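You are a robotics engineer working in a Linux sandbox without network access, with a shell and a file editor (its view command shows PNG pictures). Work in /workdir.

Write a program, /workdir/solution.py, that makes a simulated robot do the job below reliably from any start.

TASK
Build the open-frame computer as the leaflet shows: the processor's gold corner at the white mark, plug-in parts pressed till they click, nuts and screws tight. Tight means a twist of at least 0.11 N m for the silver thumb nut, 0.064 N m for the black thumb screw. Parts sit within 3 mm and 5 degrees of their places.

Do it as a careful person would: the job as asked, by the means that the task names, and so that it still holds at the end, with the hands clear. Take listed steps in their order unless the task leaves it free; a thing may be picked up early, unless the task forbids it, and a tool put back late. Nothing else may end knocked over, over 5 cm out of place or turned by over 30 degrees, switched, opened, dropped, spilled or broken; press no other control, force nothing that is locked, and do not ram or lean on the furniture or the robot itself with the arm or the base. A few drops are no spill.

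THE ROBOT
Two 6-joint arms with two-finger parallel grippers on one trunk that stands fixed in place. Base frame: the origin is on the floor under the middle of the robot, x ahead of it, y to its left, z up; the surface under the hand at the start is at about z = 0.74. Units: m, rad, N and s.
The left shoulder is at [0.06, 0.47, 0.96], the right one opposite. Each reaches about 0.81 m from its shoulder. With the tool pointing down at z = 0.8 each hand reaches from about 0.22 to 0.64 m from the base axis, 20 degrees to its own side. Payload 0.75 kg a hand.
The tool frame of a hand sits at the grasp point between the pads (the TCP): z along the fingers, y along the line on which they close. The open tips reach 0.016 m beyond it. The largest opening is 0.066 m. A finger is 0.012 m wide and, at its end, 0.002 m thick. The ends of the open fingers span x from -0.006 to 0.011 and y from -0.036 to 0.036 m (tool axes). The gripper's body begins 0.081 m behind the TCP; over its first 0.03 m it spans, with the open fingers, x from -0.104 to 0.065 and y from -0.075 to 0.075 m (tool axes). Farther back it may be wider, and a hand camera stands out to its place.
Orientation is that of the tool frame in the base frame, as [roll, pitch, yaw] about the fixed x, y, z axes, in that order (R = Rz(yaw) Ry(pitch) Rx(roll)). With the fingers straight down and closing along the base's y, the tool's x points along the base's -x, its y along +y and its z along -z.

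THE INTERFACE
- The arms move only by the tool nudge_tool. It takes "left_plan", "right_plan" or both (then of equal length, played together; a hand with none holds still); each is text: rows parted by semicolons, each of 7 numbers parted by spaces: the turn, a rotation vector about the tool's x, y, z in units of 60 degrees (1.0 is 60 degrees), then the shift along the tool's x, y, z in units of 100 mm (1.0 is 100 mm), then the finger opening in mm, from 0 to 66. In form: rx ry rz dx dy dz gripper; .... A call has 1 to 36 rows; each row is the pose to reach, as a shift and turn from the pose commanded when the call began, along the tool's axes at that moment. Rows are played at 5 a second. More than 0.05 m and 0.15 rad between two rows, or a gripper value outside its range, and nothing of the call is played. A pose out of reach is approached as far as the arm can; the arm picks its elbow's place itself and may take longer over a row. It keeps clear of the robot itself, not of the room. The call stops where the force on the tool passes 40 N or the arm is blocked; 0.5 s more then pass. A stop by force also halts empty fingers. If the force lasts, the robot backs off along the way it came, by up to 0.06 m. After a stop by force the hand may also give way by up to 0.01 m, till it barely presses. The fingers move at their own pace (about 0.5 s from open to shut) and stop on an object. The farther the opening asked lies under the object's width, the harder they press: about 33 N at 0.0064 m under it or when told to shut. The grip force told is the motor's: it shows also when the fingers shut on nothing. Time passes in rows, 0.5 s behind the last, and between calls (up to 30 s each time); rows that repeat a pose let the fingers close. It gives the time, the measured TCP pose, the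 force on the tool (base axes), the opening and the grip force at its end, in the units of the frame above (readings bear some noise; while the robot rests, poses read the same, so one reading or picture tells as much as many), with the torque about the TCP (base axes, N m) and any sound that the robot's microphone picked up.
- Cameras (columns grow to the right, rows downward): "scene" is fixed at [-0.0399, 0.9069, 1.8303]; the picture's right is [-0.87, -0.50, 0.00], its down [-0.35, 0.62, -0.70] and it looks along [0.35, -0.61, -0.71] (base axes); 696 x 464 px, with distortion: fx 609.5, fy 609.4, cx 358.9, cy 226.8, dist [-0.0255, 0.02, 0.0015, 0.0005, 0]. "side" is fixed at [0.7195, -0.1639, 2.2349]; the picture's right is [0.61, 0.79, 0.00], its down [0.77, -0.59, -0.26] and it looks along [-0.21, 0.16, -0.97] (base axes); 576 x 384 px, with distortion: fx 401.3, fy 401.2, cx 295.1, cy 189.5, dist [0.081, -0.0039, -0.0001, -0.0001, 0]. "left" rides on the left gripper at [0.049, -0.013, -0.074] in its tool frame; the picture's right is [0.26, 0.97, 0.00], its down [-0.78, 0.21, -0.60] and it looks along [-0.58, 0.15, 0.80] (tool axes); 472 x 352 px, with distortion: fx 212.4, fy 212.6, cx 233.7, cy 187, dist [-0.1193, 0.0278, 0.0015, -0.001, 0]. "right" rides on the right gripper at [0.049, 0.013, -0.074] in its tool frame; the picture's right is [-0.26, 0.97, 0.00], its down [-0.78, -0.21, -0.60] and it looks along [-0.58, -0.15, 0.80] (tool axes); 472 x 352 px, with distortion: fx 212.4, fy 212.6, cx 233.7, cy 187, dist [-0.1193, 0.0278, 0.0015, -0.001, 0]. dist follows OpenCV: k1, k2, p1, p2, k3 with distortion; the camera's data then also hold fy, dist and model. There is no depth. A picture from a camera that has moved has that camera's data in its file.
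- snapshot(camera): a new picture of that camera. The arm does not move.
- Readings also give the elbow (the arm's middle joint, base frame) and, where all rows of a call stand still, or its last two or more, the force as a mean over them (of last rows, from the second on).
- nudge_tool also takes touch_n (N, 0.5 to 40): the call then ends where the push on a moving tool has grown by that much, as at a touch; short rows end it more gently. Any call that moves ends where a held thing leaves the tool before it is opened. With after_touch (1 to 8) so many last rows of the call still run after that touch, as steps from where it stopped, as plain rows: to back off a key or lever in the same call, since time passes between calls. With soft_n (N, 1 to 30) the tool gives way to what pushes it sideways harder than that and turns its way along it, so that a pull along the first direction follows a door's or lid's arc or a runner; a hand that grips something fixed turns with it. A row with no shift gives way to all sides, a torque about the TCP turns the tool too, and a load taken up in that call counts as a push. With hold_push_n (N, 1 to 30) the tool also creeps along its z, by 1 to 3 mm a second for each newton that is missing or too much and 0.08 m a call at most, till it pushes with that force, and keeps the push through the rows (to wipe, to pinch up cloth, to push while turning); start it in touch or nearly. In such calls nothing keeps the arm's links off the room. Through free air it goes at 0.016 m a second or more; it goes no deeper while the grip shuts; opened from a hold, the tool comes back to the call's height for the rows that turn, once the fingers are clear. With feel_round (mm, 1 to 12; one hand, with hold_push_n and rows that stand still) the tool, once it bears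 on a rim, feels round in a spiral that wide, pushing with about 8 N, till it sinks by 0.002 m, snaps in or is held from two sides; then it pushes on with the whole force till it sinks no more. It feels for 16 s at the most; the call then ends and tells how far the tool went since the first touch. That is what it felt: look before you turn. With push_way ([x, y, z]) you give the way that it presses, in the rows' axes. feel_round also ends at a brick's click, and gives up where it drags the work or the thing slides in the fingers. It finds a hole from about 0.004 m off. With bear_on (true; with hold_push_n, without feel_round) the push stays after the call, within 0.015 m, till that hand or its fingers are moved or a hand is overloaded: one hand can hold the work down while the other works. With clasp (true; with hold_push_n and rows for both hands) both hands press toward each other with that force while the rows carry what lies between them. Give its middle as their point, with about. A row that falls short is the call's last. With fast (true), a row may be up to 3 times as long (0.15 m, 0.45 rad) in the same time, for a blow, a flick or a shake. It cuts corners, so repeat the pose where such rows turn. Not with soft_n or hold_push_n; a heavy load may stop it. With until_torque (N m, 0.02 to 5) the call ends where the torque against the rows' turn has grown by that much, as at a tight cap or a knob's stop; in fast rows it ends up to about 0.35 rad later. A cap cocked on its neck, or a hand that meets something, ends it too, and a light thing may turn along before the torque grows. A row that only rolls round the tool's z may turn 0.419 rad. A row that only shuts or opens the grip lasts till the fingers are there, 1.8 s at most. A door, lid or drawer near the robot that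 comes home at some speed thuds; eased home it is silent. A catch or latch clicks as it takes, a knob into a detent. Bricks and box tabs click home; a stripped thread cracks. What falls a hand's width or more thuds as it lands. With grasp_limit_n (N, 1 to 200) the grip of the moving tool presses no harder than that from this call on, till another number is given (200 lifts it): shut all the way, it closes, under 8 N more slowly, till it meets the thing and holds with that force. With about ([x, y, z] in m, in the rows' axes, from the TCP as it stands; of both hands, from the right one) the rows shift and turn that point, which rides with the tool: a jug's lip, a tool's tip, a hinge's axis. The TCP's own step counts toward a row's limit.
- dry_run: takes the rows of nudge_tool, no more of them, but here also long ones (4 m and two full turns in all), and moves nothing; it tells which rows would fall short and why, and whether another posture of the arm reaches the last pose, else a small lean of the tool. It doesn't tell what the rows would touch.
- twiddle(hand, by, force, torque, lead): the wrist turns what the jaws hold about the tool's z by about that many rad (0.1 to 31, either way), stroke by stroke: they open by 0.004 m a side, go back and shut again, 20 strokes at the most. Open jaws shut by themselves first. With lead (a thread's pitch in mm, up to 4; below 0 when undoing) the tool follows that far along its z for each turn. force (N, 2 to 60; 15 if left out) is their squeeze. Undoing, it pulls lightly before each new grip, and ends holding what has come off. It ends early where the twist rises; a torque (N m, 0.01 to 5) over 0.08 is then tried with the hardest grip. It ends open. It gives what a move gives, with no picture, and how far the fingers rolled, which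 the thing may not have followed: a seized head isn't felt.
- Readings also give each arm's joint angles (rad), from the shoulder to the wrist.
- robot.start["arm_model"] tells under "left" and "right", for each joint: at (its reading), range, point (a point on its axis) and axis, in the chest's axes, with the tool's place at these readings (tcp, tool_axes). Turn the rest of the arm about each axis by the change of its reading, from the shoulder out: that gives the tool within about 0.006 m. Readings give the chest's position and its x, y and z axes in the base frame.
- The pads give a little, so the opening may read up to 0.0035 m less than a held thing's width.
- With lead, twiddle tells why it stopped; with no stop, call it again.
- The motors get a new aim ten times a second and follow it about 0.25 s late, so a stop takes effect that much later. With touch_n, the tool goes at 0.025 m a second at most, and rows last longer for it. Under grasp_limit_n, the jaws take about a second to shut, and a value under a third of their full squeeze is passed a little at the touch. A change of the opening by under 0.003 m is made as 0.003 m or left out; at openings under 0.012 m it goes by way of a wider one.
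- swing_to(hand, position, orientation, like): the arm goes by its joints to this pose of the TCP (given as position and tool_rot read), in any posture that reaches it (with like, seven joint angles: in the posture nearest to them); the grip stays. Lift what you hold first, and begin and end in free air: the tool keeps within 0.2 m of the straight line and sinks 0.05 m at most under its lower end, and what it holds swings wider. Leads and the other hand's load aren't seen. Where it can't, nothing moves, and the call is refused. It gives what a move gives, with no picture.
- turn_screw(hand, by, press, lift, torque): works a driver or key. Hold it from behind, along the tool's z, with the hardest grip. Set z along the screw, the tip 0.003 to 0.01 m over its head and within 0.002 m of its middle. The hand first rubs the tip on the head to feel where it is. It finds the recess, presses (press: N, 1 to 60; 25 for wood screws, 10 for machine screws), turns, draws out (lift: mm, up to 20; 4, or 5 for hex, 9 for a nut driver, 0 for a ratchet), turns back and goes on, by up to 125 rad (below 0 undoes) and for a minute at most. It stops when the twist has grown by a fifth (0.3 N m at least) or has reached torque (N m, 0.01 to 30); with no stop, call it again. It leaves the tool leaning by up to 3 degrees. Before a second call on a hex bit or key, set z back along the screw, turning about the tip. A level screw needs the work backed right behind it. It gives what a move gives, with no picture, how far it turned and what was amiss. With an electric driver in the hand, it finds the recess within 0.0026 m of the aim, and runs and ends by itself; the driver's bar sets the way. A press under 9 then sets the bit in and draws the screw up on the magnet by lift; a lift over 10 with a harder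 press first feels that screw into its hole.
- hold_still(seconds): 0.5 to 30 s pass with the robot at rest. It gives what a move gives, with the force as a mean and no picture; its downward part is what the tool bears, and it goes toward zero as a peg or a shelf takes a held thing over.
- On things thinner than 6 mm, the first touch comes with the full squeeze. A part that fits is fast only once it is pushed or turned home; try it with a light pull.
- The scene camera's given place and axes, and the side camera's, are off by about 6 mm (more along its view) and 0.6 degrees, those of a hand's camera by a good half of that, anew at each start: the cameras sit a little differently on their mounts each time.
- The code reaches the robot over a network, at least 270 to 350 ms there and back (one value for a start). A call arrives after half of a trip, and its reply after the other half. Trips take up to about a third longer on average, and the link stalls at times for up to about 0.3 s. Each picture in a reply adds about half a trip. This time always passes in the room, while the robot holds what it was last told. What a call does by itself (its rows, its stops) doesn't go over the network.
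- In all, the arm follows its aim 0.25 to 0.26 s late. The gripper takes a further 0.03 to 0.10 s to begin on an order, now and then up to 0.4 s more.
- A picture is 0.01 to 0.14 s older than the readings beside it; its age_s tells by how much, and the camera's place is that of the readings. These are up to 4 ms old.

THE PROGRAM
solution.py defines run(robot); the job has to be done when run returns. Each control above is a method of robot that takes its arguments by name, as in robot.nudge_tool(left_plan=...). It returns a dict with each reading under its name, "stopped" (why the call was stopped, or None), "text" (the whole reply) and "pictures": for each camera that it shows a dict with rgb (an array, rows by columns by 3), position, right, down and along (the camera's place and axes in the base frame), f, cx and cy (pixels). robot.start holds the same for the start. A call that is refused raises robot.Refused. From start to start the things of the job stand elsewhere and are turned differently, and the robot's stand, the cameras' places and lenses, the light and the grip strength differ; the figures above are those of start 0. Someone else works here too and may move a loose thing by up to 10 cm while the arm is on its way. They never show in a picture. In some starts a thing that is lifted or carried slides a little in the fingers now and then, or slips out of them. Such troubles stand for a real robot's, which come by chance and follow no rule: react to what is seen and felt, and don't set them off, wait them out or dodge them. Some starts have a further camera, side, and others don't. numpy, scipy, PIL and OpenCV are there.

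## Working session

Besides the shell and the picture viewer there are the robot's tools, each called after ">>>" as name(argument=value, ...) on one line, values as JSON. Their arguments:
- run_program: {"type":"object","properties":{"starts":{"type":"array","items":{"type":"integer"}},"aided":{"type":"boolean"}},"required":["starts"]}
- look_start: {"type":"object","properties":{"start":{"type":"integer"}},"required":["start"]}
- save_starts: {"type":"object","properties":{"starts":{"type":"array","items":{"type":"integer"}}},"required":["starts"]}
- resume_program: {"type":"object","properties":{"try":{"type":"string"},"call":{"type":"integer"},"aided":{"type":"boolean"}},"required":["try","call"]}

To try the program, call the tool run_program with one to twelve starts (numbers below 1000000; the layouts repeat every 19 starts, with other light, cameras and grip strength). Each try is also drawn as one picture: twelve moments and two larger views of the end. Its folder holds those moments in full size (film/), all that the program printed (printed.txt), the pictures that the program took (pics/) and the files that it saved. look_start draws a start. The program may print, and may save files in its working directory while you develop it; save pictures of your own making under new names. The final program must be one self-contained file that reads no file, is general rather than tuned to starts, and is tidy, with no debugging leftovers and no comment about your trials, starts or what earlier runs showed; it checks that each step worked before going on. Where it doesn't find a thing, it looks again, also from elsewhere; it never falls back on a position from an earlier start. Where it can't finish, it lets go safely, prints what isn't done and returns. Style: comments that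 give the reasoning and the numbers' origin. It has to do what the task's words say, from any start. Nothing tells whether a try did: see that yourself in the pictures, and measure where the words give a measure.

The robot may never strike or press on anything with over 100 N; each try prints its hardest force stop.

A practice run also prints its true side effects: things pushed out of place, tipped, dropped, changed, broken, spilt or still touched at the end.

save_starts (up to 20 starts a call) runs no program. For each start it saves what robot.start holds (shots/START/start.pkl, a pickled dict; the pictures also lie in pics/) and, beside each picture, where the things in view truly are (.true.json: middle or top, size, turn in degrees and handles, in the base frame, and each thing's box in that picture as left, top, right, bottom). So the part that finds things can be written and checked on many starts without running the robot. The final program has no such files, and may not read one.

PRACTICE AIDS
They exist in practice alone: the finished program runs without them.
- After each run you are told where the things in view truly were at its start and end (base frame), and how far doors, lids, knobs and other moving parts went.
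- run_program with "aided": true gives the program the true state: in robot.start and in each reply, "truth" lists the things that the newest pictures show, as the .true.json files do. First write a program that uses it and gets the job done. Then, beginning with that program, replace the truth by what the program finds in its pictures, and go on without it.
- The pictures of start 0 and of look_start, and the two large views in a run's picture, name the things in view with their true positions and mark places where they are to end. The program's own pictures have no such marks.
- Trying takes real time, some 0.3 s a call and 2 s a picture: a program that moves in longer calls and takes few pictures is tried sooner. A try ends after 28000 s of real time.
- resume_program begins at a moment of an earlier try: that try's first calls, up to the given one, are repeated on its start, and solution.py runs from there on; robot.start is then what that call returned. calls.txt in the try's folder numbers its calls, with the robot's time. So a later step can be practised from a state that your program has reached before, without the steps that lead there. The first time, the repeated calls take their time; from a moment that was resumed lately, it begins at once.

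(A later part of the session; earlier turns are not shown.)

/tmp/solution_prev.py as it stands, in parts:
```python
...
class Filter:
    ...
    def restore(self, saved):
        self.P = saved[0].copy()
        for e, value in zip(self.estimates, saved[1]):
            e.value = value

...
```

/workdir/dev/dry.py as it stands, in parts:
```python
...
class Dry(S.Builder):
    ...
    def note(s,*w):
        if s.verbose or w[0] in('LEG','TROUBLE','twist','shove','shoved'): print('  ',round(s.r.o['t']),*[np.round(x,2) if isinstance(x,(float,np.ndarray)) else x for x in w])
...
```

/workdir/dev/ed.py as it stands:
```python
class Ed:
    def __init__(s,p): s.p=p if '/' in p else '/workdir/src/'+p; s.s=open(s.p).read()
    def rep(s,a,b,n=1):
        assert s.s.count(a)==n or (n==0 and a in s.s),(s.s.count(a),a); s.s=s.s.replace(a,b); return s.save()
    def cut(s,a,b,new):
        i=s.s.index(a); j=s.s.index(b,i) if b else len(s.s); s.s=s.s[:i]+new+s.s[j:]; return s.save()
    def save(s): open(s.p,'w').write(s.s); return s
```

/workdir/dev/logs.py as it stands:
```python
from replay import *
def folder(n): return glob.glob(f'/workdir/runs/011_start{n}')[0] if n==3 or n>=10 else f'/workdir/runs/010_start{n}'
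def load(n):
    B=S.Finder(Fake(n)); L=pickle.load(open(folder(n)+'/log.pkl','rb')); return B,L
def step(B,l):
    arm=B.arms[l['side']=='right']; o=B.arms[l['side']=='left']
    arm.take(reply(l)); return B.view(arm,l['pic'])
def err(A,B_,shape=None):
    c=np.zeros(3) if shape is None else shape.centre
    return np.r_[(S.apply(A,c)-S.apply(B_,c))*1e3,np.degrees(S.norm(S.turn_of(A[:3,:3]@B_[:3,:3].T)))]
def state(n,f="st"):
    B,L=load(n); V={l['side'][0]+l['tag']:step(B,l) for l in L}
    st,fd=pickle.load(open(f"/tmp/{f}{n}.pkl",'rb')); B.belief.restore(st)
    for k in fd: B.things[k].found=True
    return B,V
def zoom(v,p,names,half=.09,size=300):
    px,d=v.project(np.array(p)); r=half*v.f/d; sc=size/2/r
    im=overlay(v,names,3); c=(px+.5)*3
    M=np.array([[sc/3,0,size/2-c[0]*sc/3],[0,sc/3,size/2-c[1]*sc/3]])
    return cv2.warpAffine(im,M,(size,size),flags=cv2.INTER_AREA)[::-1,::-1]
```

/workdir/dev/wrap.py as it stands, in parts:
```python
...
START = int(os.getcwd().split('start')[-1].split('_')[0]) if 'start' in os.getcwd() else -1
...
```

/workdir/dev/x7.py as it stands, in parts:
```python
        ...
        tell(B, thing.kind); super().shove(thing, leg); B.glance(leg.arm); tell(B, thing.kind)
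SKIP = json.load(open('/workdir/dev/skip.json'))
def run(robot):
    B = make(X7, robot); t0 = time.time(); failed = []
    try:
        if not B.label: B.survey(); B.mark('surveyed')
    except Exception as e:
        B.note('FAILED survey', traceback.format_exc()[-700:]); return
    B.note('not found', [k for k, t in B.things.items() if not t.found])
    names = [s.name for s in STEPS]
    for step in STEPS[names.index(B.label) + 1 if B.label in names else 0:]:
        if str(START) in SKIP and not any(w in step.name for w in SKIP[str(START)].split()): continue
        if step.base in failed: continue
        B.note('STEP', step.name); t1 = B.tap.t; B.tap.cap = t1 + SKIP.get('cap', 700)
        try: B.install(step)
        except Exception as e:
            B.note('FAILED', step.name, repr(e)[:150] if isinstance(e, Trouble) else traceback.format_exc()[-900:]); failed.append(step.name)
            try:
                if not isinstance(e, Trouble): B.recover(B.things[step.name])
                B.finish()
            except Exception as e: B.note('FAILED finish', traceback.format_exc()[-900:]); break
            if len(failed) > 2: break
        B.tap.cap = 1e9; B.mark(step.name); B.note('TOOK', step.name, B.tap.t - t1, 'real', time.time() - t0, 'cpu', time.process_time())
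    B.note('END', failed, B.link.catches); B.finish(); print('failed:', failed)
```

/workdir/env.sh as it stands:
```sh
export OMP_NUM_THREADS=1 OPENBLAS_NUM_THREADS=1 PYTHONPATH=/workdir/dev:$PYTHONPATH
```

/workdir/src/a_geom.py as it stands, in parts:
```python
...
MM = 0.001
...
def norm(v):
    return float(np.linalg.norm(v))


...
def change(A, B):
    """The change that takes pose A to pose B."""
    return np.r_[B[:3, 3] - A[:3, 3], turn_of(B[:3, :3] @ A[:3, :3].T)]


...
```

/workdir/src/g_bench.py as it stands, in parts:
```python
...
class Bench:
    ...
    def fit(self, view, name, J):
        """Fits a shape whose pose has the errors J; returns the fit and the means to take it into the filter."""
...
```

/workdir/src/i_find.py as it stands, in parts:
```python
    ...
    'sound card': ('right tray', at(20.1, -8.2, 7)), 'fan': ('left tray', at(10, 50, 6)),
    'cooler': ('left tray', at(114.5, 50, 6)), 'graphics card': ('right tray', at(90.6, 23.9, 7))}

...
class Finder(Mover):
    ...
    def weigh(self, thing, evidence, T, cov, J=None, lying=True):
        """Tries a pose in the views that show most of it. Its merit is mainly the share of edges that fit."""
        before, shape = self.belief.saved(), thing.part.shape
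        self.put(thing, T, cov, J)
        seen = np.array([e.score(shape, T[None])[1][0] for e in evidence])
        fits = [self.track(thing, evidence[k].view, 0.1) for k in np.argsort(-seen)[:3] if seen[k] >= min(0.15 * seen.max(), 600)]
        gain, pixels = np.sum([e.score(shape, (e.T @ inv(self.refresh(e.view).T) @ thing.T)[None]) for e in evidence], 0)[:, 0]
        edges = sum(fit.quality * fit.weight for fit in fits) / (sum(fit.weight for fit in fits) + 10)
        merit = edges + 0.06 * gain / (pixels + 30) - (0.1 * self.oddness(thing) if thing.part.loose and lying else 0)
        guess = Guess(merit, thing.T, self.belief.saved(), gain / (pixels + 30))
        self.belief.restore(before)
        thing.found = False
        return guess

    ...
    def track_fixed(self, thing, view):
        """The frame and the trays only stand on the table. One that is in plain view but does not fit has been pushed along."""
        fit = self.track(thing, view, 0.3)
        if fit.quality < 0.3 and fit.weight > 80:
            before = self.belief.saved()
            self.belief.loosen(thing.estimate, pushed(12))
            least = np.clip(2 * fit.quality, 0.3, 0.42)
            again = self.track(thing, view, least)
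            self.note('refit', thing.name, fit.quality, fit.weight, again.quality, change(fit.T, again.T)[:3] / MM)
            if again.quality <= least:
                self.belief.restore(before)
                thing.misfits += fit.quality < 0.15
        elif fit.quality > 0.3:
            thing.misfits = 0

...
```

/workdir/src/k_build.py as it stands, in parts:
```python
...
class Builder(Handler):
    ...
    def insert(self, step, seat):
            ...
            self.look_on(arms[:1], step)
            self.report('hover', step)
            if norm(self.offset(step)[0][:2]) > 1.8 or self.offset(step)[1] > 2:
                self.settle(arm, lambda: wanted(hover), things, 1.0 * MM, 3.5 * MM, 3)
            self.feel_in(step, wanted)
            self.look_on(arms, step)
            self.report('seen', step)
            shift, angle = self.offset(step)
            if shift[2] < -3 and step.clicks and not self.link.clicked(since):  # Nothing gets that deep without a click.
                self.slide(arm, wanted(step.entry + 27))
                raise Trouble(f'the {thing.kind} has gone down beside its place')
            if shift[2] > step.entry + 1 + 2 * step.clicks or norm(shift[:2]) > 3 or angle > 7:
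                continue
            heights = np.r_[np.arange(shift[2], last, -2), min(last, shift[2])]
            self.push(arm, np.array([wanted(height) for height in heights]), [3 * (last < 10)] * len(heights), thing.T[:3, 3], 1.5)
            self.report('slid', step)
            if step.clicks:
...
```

```bash
cd /workdir/dev; . ../env.sh; python3 - <<'E'
from ed import Ed
e=Ed('i_find.py')
e.cut("            least = np.clip(2 * fit.quality, 0.3, 0.42)","                self.belief.restore(before)\n                thing.misfits +=","""            again, accept = self.fit(view, thing.name, thing.J)
            self.note('refit', thing.name, fit.quality, fit.weight, again.quality, change(fit.T, again.T)[:3] / MM)
            near = norm(change(fit.T, again.T)[:3]) < 13 * MM
            if again.quality > (np.clip(2 * fit.quality, 0.3, 0.42) if near else 0.42):
                accept()
            else:
""")
e=Ed('k_build.py')
e.rep("if shift[2] < -3 and step.clicks","if shift[2] < -4 and step.clicks")
E
sed -n 128,150p ../src/i_find.py; cd ..; cat src/i_small.py
```

```text
    def is_in_holder(self, thing):
        return thing.name in HOLDERS and norm(thing.centre - apply(self.in_holder(thing)[0], thing.part.centre)) < 5 * MM

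    def track_fixed(self, thing, view):
        """The frame and the trays only stand on the table. One that is in plain view but does not fit has been pushed along."""
        fit = self.track(thing, view, 0.3)
        if fit.quality < 0.3 and fit.weight > 80:
            before = self.belief.saved()
            self.belief.loosen(thing.estimate, pushed(12))
            again, accept = self.fit(view, thing.name, thing.J)
            self.note('refit', thing.name, fit.quality, fit.weight, again.quality, change(fit.T, again.T)[:3] / MM)
            near = norm(change(fit.T, again.T)[:3]) < 13 * MM
            if again.quality > (np.clip(2 * fit.quality, 0.3, 0.42) if near else 0.42):
                accept()
            else:
                self.belief.restore(before)
                thing.misfits += fit.quality < 0.15
        elif fit.quality > 0.3:
            thing.misfits = 0

    def glance(self, arm, *things):
        """A picture from where the hand is. The fixed things in it tell where that is; then the named things are fitted."""
        view = self.view(arm)


# ----------------------------------------------------------------------------------------------
# Nuts and screws are too small and too plain for a search by colour. They are spotted as marks on
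# the bare table or tray, and then every way that they can lie is tried in close pictures.
# ----------------------------------------------------------------------------------------------

def blurred(image, sigma):
    return cv2.GaussianBlur(image.astype(np.float32), (0, 0), sigma)


def square(half):
    return np.stack(np.meshgrid(*[np.arange(-half, half + 1.0)] * 2), -1)


def lies(kind, step):
    """Turns of a nut or screw, about step degrees apart. A nut may also lean on an edge, or rest on its cone."""
    tilts = (0, 16, 47, 90, 180) if kind == 'nut' else (0, 90, 180)
    return np.array([rz(yaw) @ ry(tilt) for tilt in tilts
                     for yaw in np.linspace(0, 360, max(1, int(360 * np.sin(tilt * DEG) / step)), endpoint=False)])


class Match:
    """How well a nut or screw fits one picture, for each of some turns and each shift of up to 16 pixels round a place."""
    SHIFT, HALF = 16, 28

    def __init__(self, kind, evidence, place, turns):
        view, part = evidence.view, PARTS[kind]
        pixel, depth = view.project(place)
        self.view, self.pixel, self.scale = view, pixel, view.f / depth * MM
        shiny, dark = self.signs(kind, evidence, square(self.HALF + self.SHIFT) + pixel.round())
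        shifts = square(self.SHIFT).reshape(-1, 2) / self.scale * MM @ view.T[:3, :2].T
        patch = square(self.HALF) + pixel.round()
        rays = view.rays(patch)
        # The camera's own place is only good to about 1.5 mm.
        slack = -0.03 * ((square(4) / self.scale / 1.5) ** 2).sum(-1)
        self.scores = []
        for R in turns:
            view.scene[kind] = part.shape, pose(R, place - R @ part.centre)
            far, _, material, normal = view.cast(patch, {kind: view.scene[kind]})
            area = (far < view.lookup(evidence.depth, patch) + 12 * MM) / self.scale ** 2
            # Metal only stands out where it mirrors what is overhead, not where it mirrors the ground.
            sky = 0.5 + 0.5 * (rays - 2 * (rays * normal).sum(-1, keepdims=True) * normal)[..., 2] / np.linalg.norm(rays, axis=-1)
            score = sum(cv2.matchTemplate(np.float32(sign), np.float32(weight * (material == MATERIAL[name])), cv2.TM_CCORR)
                        for sign, weight, name in ((shiny, area * sky, 'metal'), (dark, area, 'black')))
            edges = Edges(view, kind, view.scene[kind][1], 0.7)
            if edges.count >= 8:
                edges.weight = np.maximum(edges.weight, 0.7)
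                score += edges.score(np.c_[shifts, 0 * shifts]).reshape(score.shape) / (edges.weight.sum() + 5)
            # As a nut, anything scores some 0.25 more. With that taken off, the two kinds can be compared.
            self.scores.append(grey_dilation(score - 0.25 * (kind == 'nut'), structure=slack, mode='nearest'))
        del view.scene[kind]

    def signs(self, kind, evidence, pixels):
        """What a square mm of metal, and one of black, adds to the score at these pixels (weights set on close pictures).

        The ends of a nut are told by the spot of its hole, those of a screw by the bright streak of its stem.
        """
        light, metal, black = (self.view.lookup(plane, pixels) for plane in (
            self.view.image[..., 0], evidence.gain(MATERIAL['metal']), evidence.gain(MATERIAL['black'])))
        if kind == 'nut':  # Unlike a thin shadow, a hole is darker than what lies on both sides of it along any line.
            grid = square(int(4 * self.scale))
            lines = (np.abs(grid @ rz(np.arange(0, 180, 30))[:, :2, 0].T) < 0.6) & ((grid ** 2).sum(-1) < len(grid) ** 2 / 4)[..., None]
            dark, bright = (np.min([cv2.morphologyEx(light, hat, np.uint8(line)) for line in lines.T], 0)
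                            for hat in (cv2.MORPH_BLACKHAT, cv2.MORPH_TOPHAT))
            # It is the brighter of the two where the face round it mirrors something dark.
            return 1e-3 * metal, 0.07 * (np.minimum(np.maximum(dark, 0.6 * bright), 0.7) - 0.12)
        disc = cv2.getStructuringElement(cv2.MORPH_ELLIPSE, (int(6.5 * self.scale) | 1,) * 2)
        return 2e-3 * metal + 0.017 * np.minimum(cv2.morphologyEx(light, cv2.MORPH_TOPHAT, disc), 0.8), 4e-4 * black

    def at(self, turn_index, places):
        cells = np.float32(self.view.project(places)[0] - self.pixel + self.SHIFT)
        return cv2.remap(self.scores[turn_index], cells[None], None, cv2.INTER_LINEAR)[0]


Spot = collections.namedtuple('Spot', 'score kind T place')


class Surveyor(Finder):
    # In close pictures a nut scores 0.25 or more and a bare place 0.16 at most; a screw 0.39 or more and a shadow up to 0.29.
    SMALL_GOOD = {'nut': 0.21, 'screw': 0.33}

    def ground(self):
        """The map of heights, without pins and the like."""
        return cv2.medianBlur(self.heights(), 5)

    def marks(self, kind, evidence, region, count):
        """Places where the ground differs from the ground round it: darker for a screw, brighter or in hue for a nut."""
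        step = 1.5 * MM
        xy = np.stack(np.meshgrid(*(np.arange(a, b, step) for a, b in zip(*region))), -1)
        height, heat, sights = self.ground()[MAP.cells(xy)], 0, 0.5
        for e in evidence:
            pixels, depth = e.view.project(np.dstack([xy, TABLE + height]))
            image = cv2.remap(e.image, np.float32(pixels), None, cv2.INTER_LINEAR)
            sight = e.view.inside(pixels) & (depth > 0.04) & (depth < e.view.lookup(e.depth, pixels) + 5 * MM)
            odd, plain = np.zeros(height.shape), np.zeros(height.shape)
            for level in (0, 6, 17.5):  # the table, a tray, and the screws' block or the board
                flat = weight = cv2.erode(np.uint8(sight & (np.abs(height / MM - level) < 2)), np.ones((3, 3)))
                for _ in range(2):
                    off = image - blurred(image * weight[..., None], 10) / (blurred(weight, 10)[..., None] + 1e-6)
                    weight = flat * np.exp(-(off ** 2).sum(-1) / 0.1)
                sign = (np.maximum(off[..., 0], 0) + 1.5 * np.linalg.norm(off[..., 1:], axis=-1) - 0.08 if kind == 'nut'
                        else -off[..., 0] - 0.15)
                odd, plain = odd + flat * np.clip(sign, 0, 0.45), plain + flat
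            spot = blurred(odd, 3.3) / np.maximum(blurred(plain, 3.3), 0.5) - 0.8 * blurred(odd, 10) / np.maximum(blurred(plain, 10), 0.3)
            # The part's middle is some 7 mm up, so it shows against the ground behind it.
            behind = np.float32((xy + (xy - e.T[:2, 3]) * 7 * MM / (e.T[2, 3] - TABLE) - xy[0, 0]) / step)
            seen = cv2.remap(np.minimum(2 * blurred(plain, 3.3), 1), behind, None, cv2.INTER_LINEAR)
            heat, sights = heat + cv2.remap(spot, behind, None, cv2.INTER_LINEAR) * seen, sights + seen
        heat = np.float32(heat / sights)
        peaks = (heat >= cv2.dilate(heat, np.ones((11, 11)))) & (heat > 0.01)
        return np.dstack([xy, TABLE + height + 7 * MM])[peaks][np.argsort(-heat[peaks])[:count]]

    def ranking(self, kind, matches, place, turns):
        """For each turn the best score and pose within 9 mm of a place, resting on the ground; the best first."""
        part, xy, ground = PARTS[kind], square(13).reshape(-1, 2) * 0.7 * MM + place[:2], self.ground()
        levels = np.concatenate([spread_by(ground, np.ones((3, 3)))[MAP.cells(xy)] for spread_by in (cv2.erode, cv2.dilate)])
        points = part.shape.points - part.centre
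        thick, ranked = np.linalg.norm(points[:, :2], axis=1) > 3 * MM, []
        for k, R in enumerate(turns):
            # A screw's stem may reach down into a hole.
            places = np.c_[np.r_[xy, xy], TABLE + np.maximum(levels - (points[thick] @ R[2]).min(), -(points @ R[2]).min())]
            scores = np.mean([match.at(k, places) for match in matches], 0) - 0.04 * (R[2, 2] < -0.9)
            ranked.append(Spot(scores.max(), kind, pose(R, places[scores.argmax()] - R @ part.centre), places[scores.argmax()]))
        return sorted(ranked, key=lambda spot: -spot.score)

    def best_lie(self, kind, evidence, place, step):
        turns = lies(kind, step)
        return self.ranking(kind, [Match(kind, e, place, turns) for e in evidence], place, turns)[0]

    def loose_small(self):
        return [thing for thing in self.things.values() if thing.kind in ('nut', 'screw') and not (thing.base or thing.arm)]

    @staticmethod
    def leniency(thing):
        """A part that was sought in vain may lie in a shadow. If less is asked, at worst the fingers shut on nothing."""
        return min(0.025 * thing.misfits, 0.08)

    def inspect(self, thing, place):
        """Looks closely at a place, from above and then from the sides, until one way of lying clearly wins."""
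        for each in self.loose_small():
            each.found &= each is not thing and norm(each.centre - place) > 14 * MM
        turns, evidence, matches = lies(thing.kind, 12), [], []
        for margin in (np.inf, 0.2, 0.12, 0.07, 0.05, 0.04, 0.03, 0):
            views = [e.view for e in evidence]
            evidence += self.evidence([self.look(place, 0.125, (60, 45, 75) if views else (85, 75, 60), place[None], views)])
            matches.append(Match(thing.kind, evidence[-1], place, turns))
            best, *others = self.ranking(thing.kind, matches, place, turns)
            place, rival = best.place, next(spot for spot in others if spot.T[:3, 2] @ best.T[:3, 2] < 0.8)
            self.note('inspect', thing.name, best.score, rival.score, place * 1e3, best.T[:3, 2])
            if best.score < self.SMALL_GOOD[thing.kind] - 0.1 / len(evidence) - self.leniency(thing):
                return False
            if best.score - rival.score >= margin:
                break
        other = self.best_lie('screw' if thing.kind == 'nut' else 'nut', evidence[:3], place, 20)
        self.note('as other', other.score)
        if other.score > best.score:
            return False
        about = lever(best.T[:3, 3] - place)
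        doubt = about @ spread(np.array([2, 2, 1]), np.array([3, 3, 6])) @ about.T
        return self.adopt(thing, self.weigh(thing, evidence, best.T, doubt, lying=False), -np.inf)

    def sweep(self, region):
        """Views from 0.19 m that cover a region between them."""
        counts = np.ceil((region[1] - region[0]) / (0.18, 0.13)).astype(int)
        views = []
        for cell in np.ndindex(*counts):
            with contextlib.suppress(Trouble):
                place = np.r_[region[0] + (region[1] - region[0]) * (cell + np.array(0.5)) / counts, TABLE + 6 * MM]
                views.append(self.look(place, 0.19, (80, 65), earlier=views[-1:]))
        return views

    def spot_small(self, region):
        """The likely places of the loose nuts and screws in a region. They are put there roughly, to keep the fingers off them."""
        views, loose, spots = self.sweep(region), self.loose_small(), []
        self.check_trays()
        for thing in loose:
            thing.found &= not within(region, thing.centre)
        evidence = self.evidence(views)
        for kind in sorted({thing.kind for thing in loose}):
            for place in self.marks(kind, evidence, region, 8 if kind == 'nut' else 5):
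                sights = [e for e in evidence if e.at(place[None], np.zeros(1, int))[2][0]]
                if sights:
                    spots.append(self.best_lie(kind, sorted(sights, key=lambda e: norm(e.T[:3, 3] - place))[:2], place, 45))
        spots = [spot for spot in sorted(spots, key=lambda spot: -spot.score)
                 if all(other.score < spot.score + 0.15 or norm(other.place - spot.place) > 14 * MM for other in spots)]
        self.note('marks', *[f'{spot.kind[0]}{spot.score:.2f}@{spot.place[0]*1e3:.0f},{spot.place[1]*1e3:.0f}' for spot in spots[:9]])
        for spot, thing in itertools.product(spots, loose):
            vacant = all(norm(each.centre - spot.place) > 14 * MM for each in loose if each.found)
            if thing.kind == spot.kind and spot.score > self.SMALL_GOOD[spot.kind] and vacant and not thing.found:
                self.put(thing, spot.T, spread(3, 10))
        return spots

    def seek_small(self, thing, region, rejected):
        spots = [spot for spot in self.spot_small(region) if spot.kind == thing.kind and spot.score > 0.02
                 and all(norm(spot.place - place) > 10 * MM for place in rejected)]
        for spot in spots[:4]:
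            if self.inspect(thing, spot.place):
                return
            rejected.append(spot.place)
        thing.found, thing.misfits = False, thing.misfits + 1
        raise Trouble(f'the {thing.kind} was not found')

    def home_region(self, thing):
        """Round the holder that a part belongs to, as far as it may have tumbled."""
        holder, local = HOLDERS.get(thing.name, ('right tray', at(-135, 0, 0)))
        return region_round((self.things[holder].T @ local)[:3, 3], (0.2, 0.2) if thing.name in HOLDERS else (0.085, 0.19))

    def find(self, thing):
        """Seeks a thing round where it last was, then where it belongs, then farther and farther afield."""
        last, home, rejected = thing.centre, self.home_region(thing), []
        regions = [home, region_round(np.mean(home, 0), (0.22, 0.3))]
        if last[2] > TABLE:
            regions.insert(int(thing.part.round and within(home, last)), region_round(last, (0.13, 0.13)))
            regions.append(region_round(last, (0.25, 0.3)))
        for region in regions:
            with contextlib.suppress(Trouble):
                return self.seek_small(thing, region, rejected) if thing.part.round else self.seek(thing, region)
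        raise Trouble(f'the {thing.kind} was not found')

    def find_gold(self, thing):
        """The processor's outline is the same after a quarter turn. Only the yellow of one corner tells how it lies."""
        turns, corner = pose(rz(np.arange(4) * 90)), np.array([(-18, 18, 2), (-18, 15, 2), (-15, 18, 2), (-16, 16, 2)]) * MM
        views, yellow = [], 0
        for _ in range(3):
            views.append(self.look(thing.centre, 0.125, (85, 75, 60), apply(thing.T @ turns, corner[0] + Z * 4 * MM), views, skip=thing))
            self.track(thing, views[-1])
            yellow += views[-1].lookup(views[-1].image[..., 2], views[-1].project(apply(thing.T @ turns, corner))[0]).mean(1)
            self.note('gold', yellow)
            if np.diff(np.sort(yellow))[-1] > 0.5:  # Gold reads 1.3 or more, the board 0.5 at most.
                break
        thing.estimate.value = thing.estimate.value @ turns[np.argmax(yellow)]

    def confirm(self, thing, view):
        """Makes sure that a view shows a thing where it is believed to be."""
        if thing.part.round:
            thing.found = False
            match = Match(thing.kind, self.evidence([view])[0], thing.centre, [thing.T[:3, :3]])
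            quality = match.at(0, thing.centre + np.insert(square(3).reshape(-1, 2), 2, 0, axis=1) * MM).max()
            thing.found = quality > 0.12 - self.leniency(thing)
            if thing.found:
                self.track(thing, view)
        else:
            least = 0.25 - 1.3 * self.leniency(thing)
            quality = self.track(thing, view, least).quality
            thing.found = quality > least
        self.note('confirm', thing.name, quality)
        if not thing.found:
            thing.misfits += 1
            raise Trouble(f'the {thing.kind} is not where it was')

    def survey(self):
        """Looks over the bench from above the tallest thing, and finds everything on it."""
        views = {arm: [self.view(arm, self.link.start['pictures'][arm.side])] for arm in self.arms}
        for arm in self.arms:
            middle = np.array([0.41, 0.06 * arm.sign, TABLE])
            self.clear_for(arm, middle)
            self.go(arm, self.viewpoint(arm, middle, 0.36, (70, 60)))
            self.calibrate(arm)
            views[arm].append(self.glance(arm))
            if arm.side == 'left':
                self.find_fixed('frame', ((0.25, -0.25), (0.6, 0.25)), views[arm], 0.5)
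            middle = self.things['frame'].centre[:2]
            for shift, distance, elevations in (((0, 0.31), 0.36, (80, 70)), ((0.17, 0.33), 0.34, (65, 55))):
                views[arm].append(self.look(np.r_[middle + shift * np.array([1, arm.sign]), TABLE], distance, elevations, arms=[arm]))
            beside = middle + [0, 0.31 * arm.sign]
            self.find_fixed(arm.side + ' tray', (beside - 0.15, beside + 0.15), views[arm], 0.42)
            evidence = self.evidence(views[arm][1:])
            for name, (holder, _) in HOLDERS.items():
                if holder == arm.side + ' tray':
                    self.adopt(self.things[name], self.weigh(self.things[name], evidence, *self.in_holder(self.things[name])), 0.22)
        left, right = self.arms
        for name, region, arm, least in (('leaflet', ((0.6, -0.5), (0.9, 0.1)), right, 0.8), ('cloth', ((0.6, -0.1), (0.95, 0.5)), left, 0.2)):
            with contextlib.suppress(Trouble):
                self.find_fixed(name, region, views[arm][:], least)
        for thing in sorted(self.things.values(), key=lambda thing: -thing.part.shape.radius):
            if thing.name in HOLDERS and not thing.found:
                with contextlib.suppress(Trouble):
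                    self.seek(thing, self.home_region(thing), views[self.arms[HOLDERS[thing.name][0] == 'right tray']])
        self.map_clutter(views[left][1:] + views[right][1:])
        self.floor = TABLE
        self.spot_small(self.home_region(self.things['nut 1']))
```

```bash
cd /workdir; . ./env.sh; python3 - <<'E'
import json
d={"cap":450}
for s in (190,199,203,206,197,200): d[str(s)]="graphics"
for s in (192,194,195): d[str(s)]="screw"
for s in (198,208,214): d[str(s)]="nut"
json.dump(d,open('dev/skip.json','w'))
s=open('dev/x7.py').read()
if 'START == 999' not in s:
    s=s.replace("def run(robot):\n","def run(robot):\n    if START == 999: return print(time.ctime())\n")
    open('dev/x7.py','w').write(s)
E
python3 dev/build.py dev/wrap.py dev/x7.py; cd dev; timeout 200 python3 -u dry.py 5 nut 2>&1 | tail -5
```

```text
NO ATTR reshape 615
2947 lines
  cpu 2.9 nut 1
   171 LEG nut 2 right 1.0094188 True [-0.09 -0.09 -0.99] [-0.06  0.11 -0.99] [ 0.35 -0.07  0.78] [-0.  0.  1.] True 
   223 twist right [ 0. -0. -1.] [ 0. -0. -0.] [ 0.94  0.7   1.41 -0.    1.03  1.72]
  cpu 5.3 nut 2
sim 336 calls 115 pics 36
```

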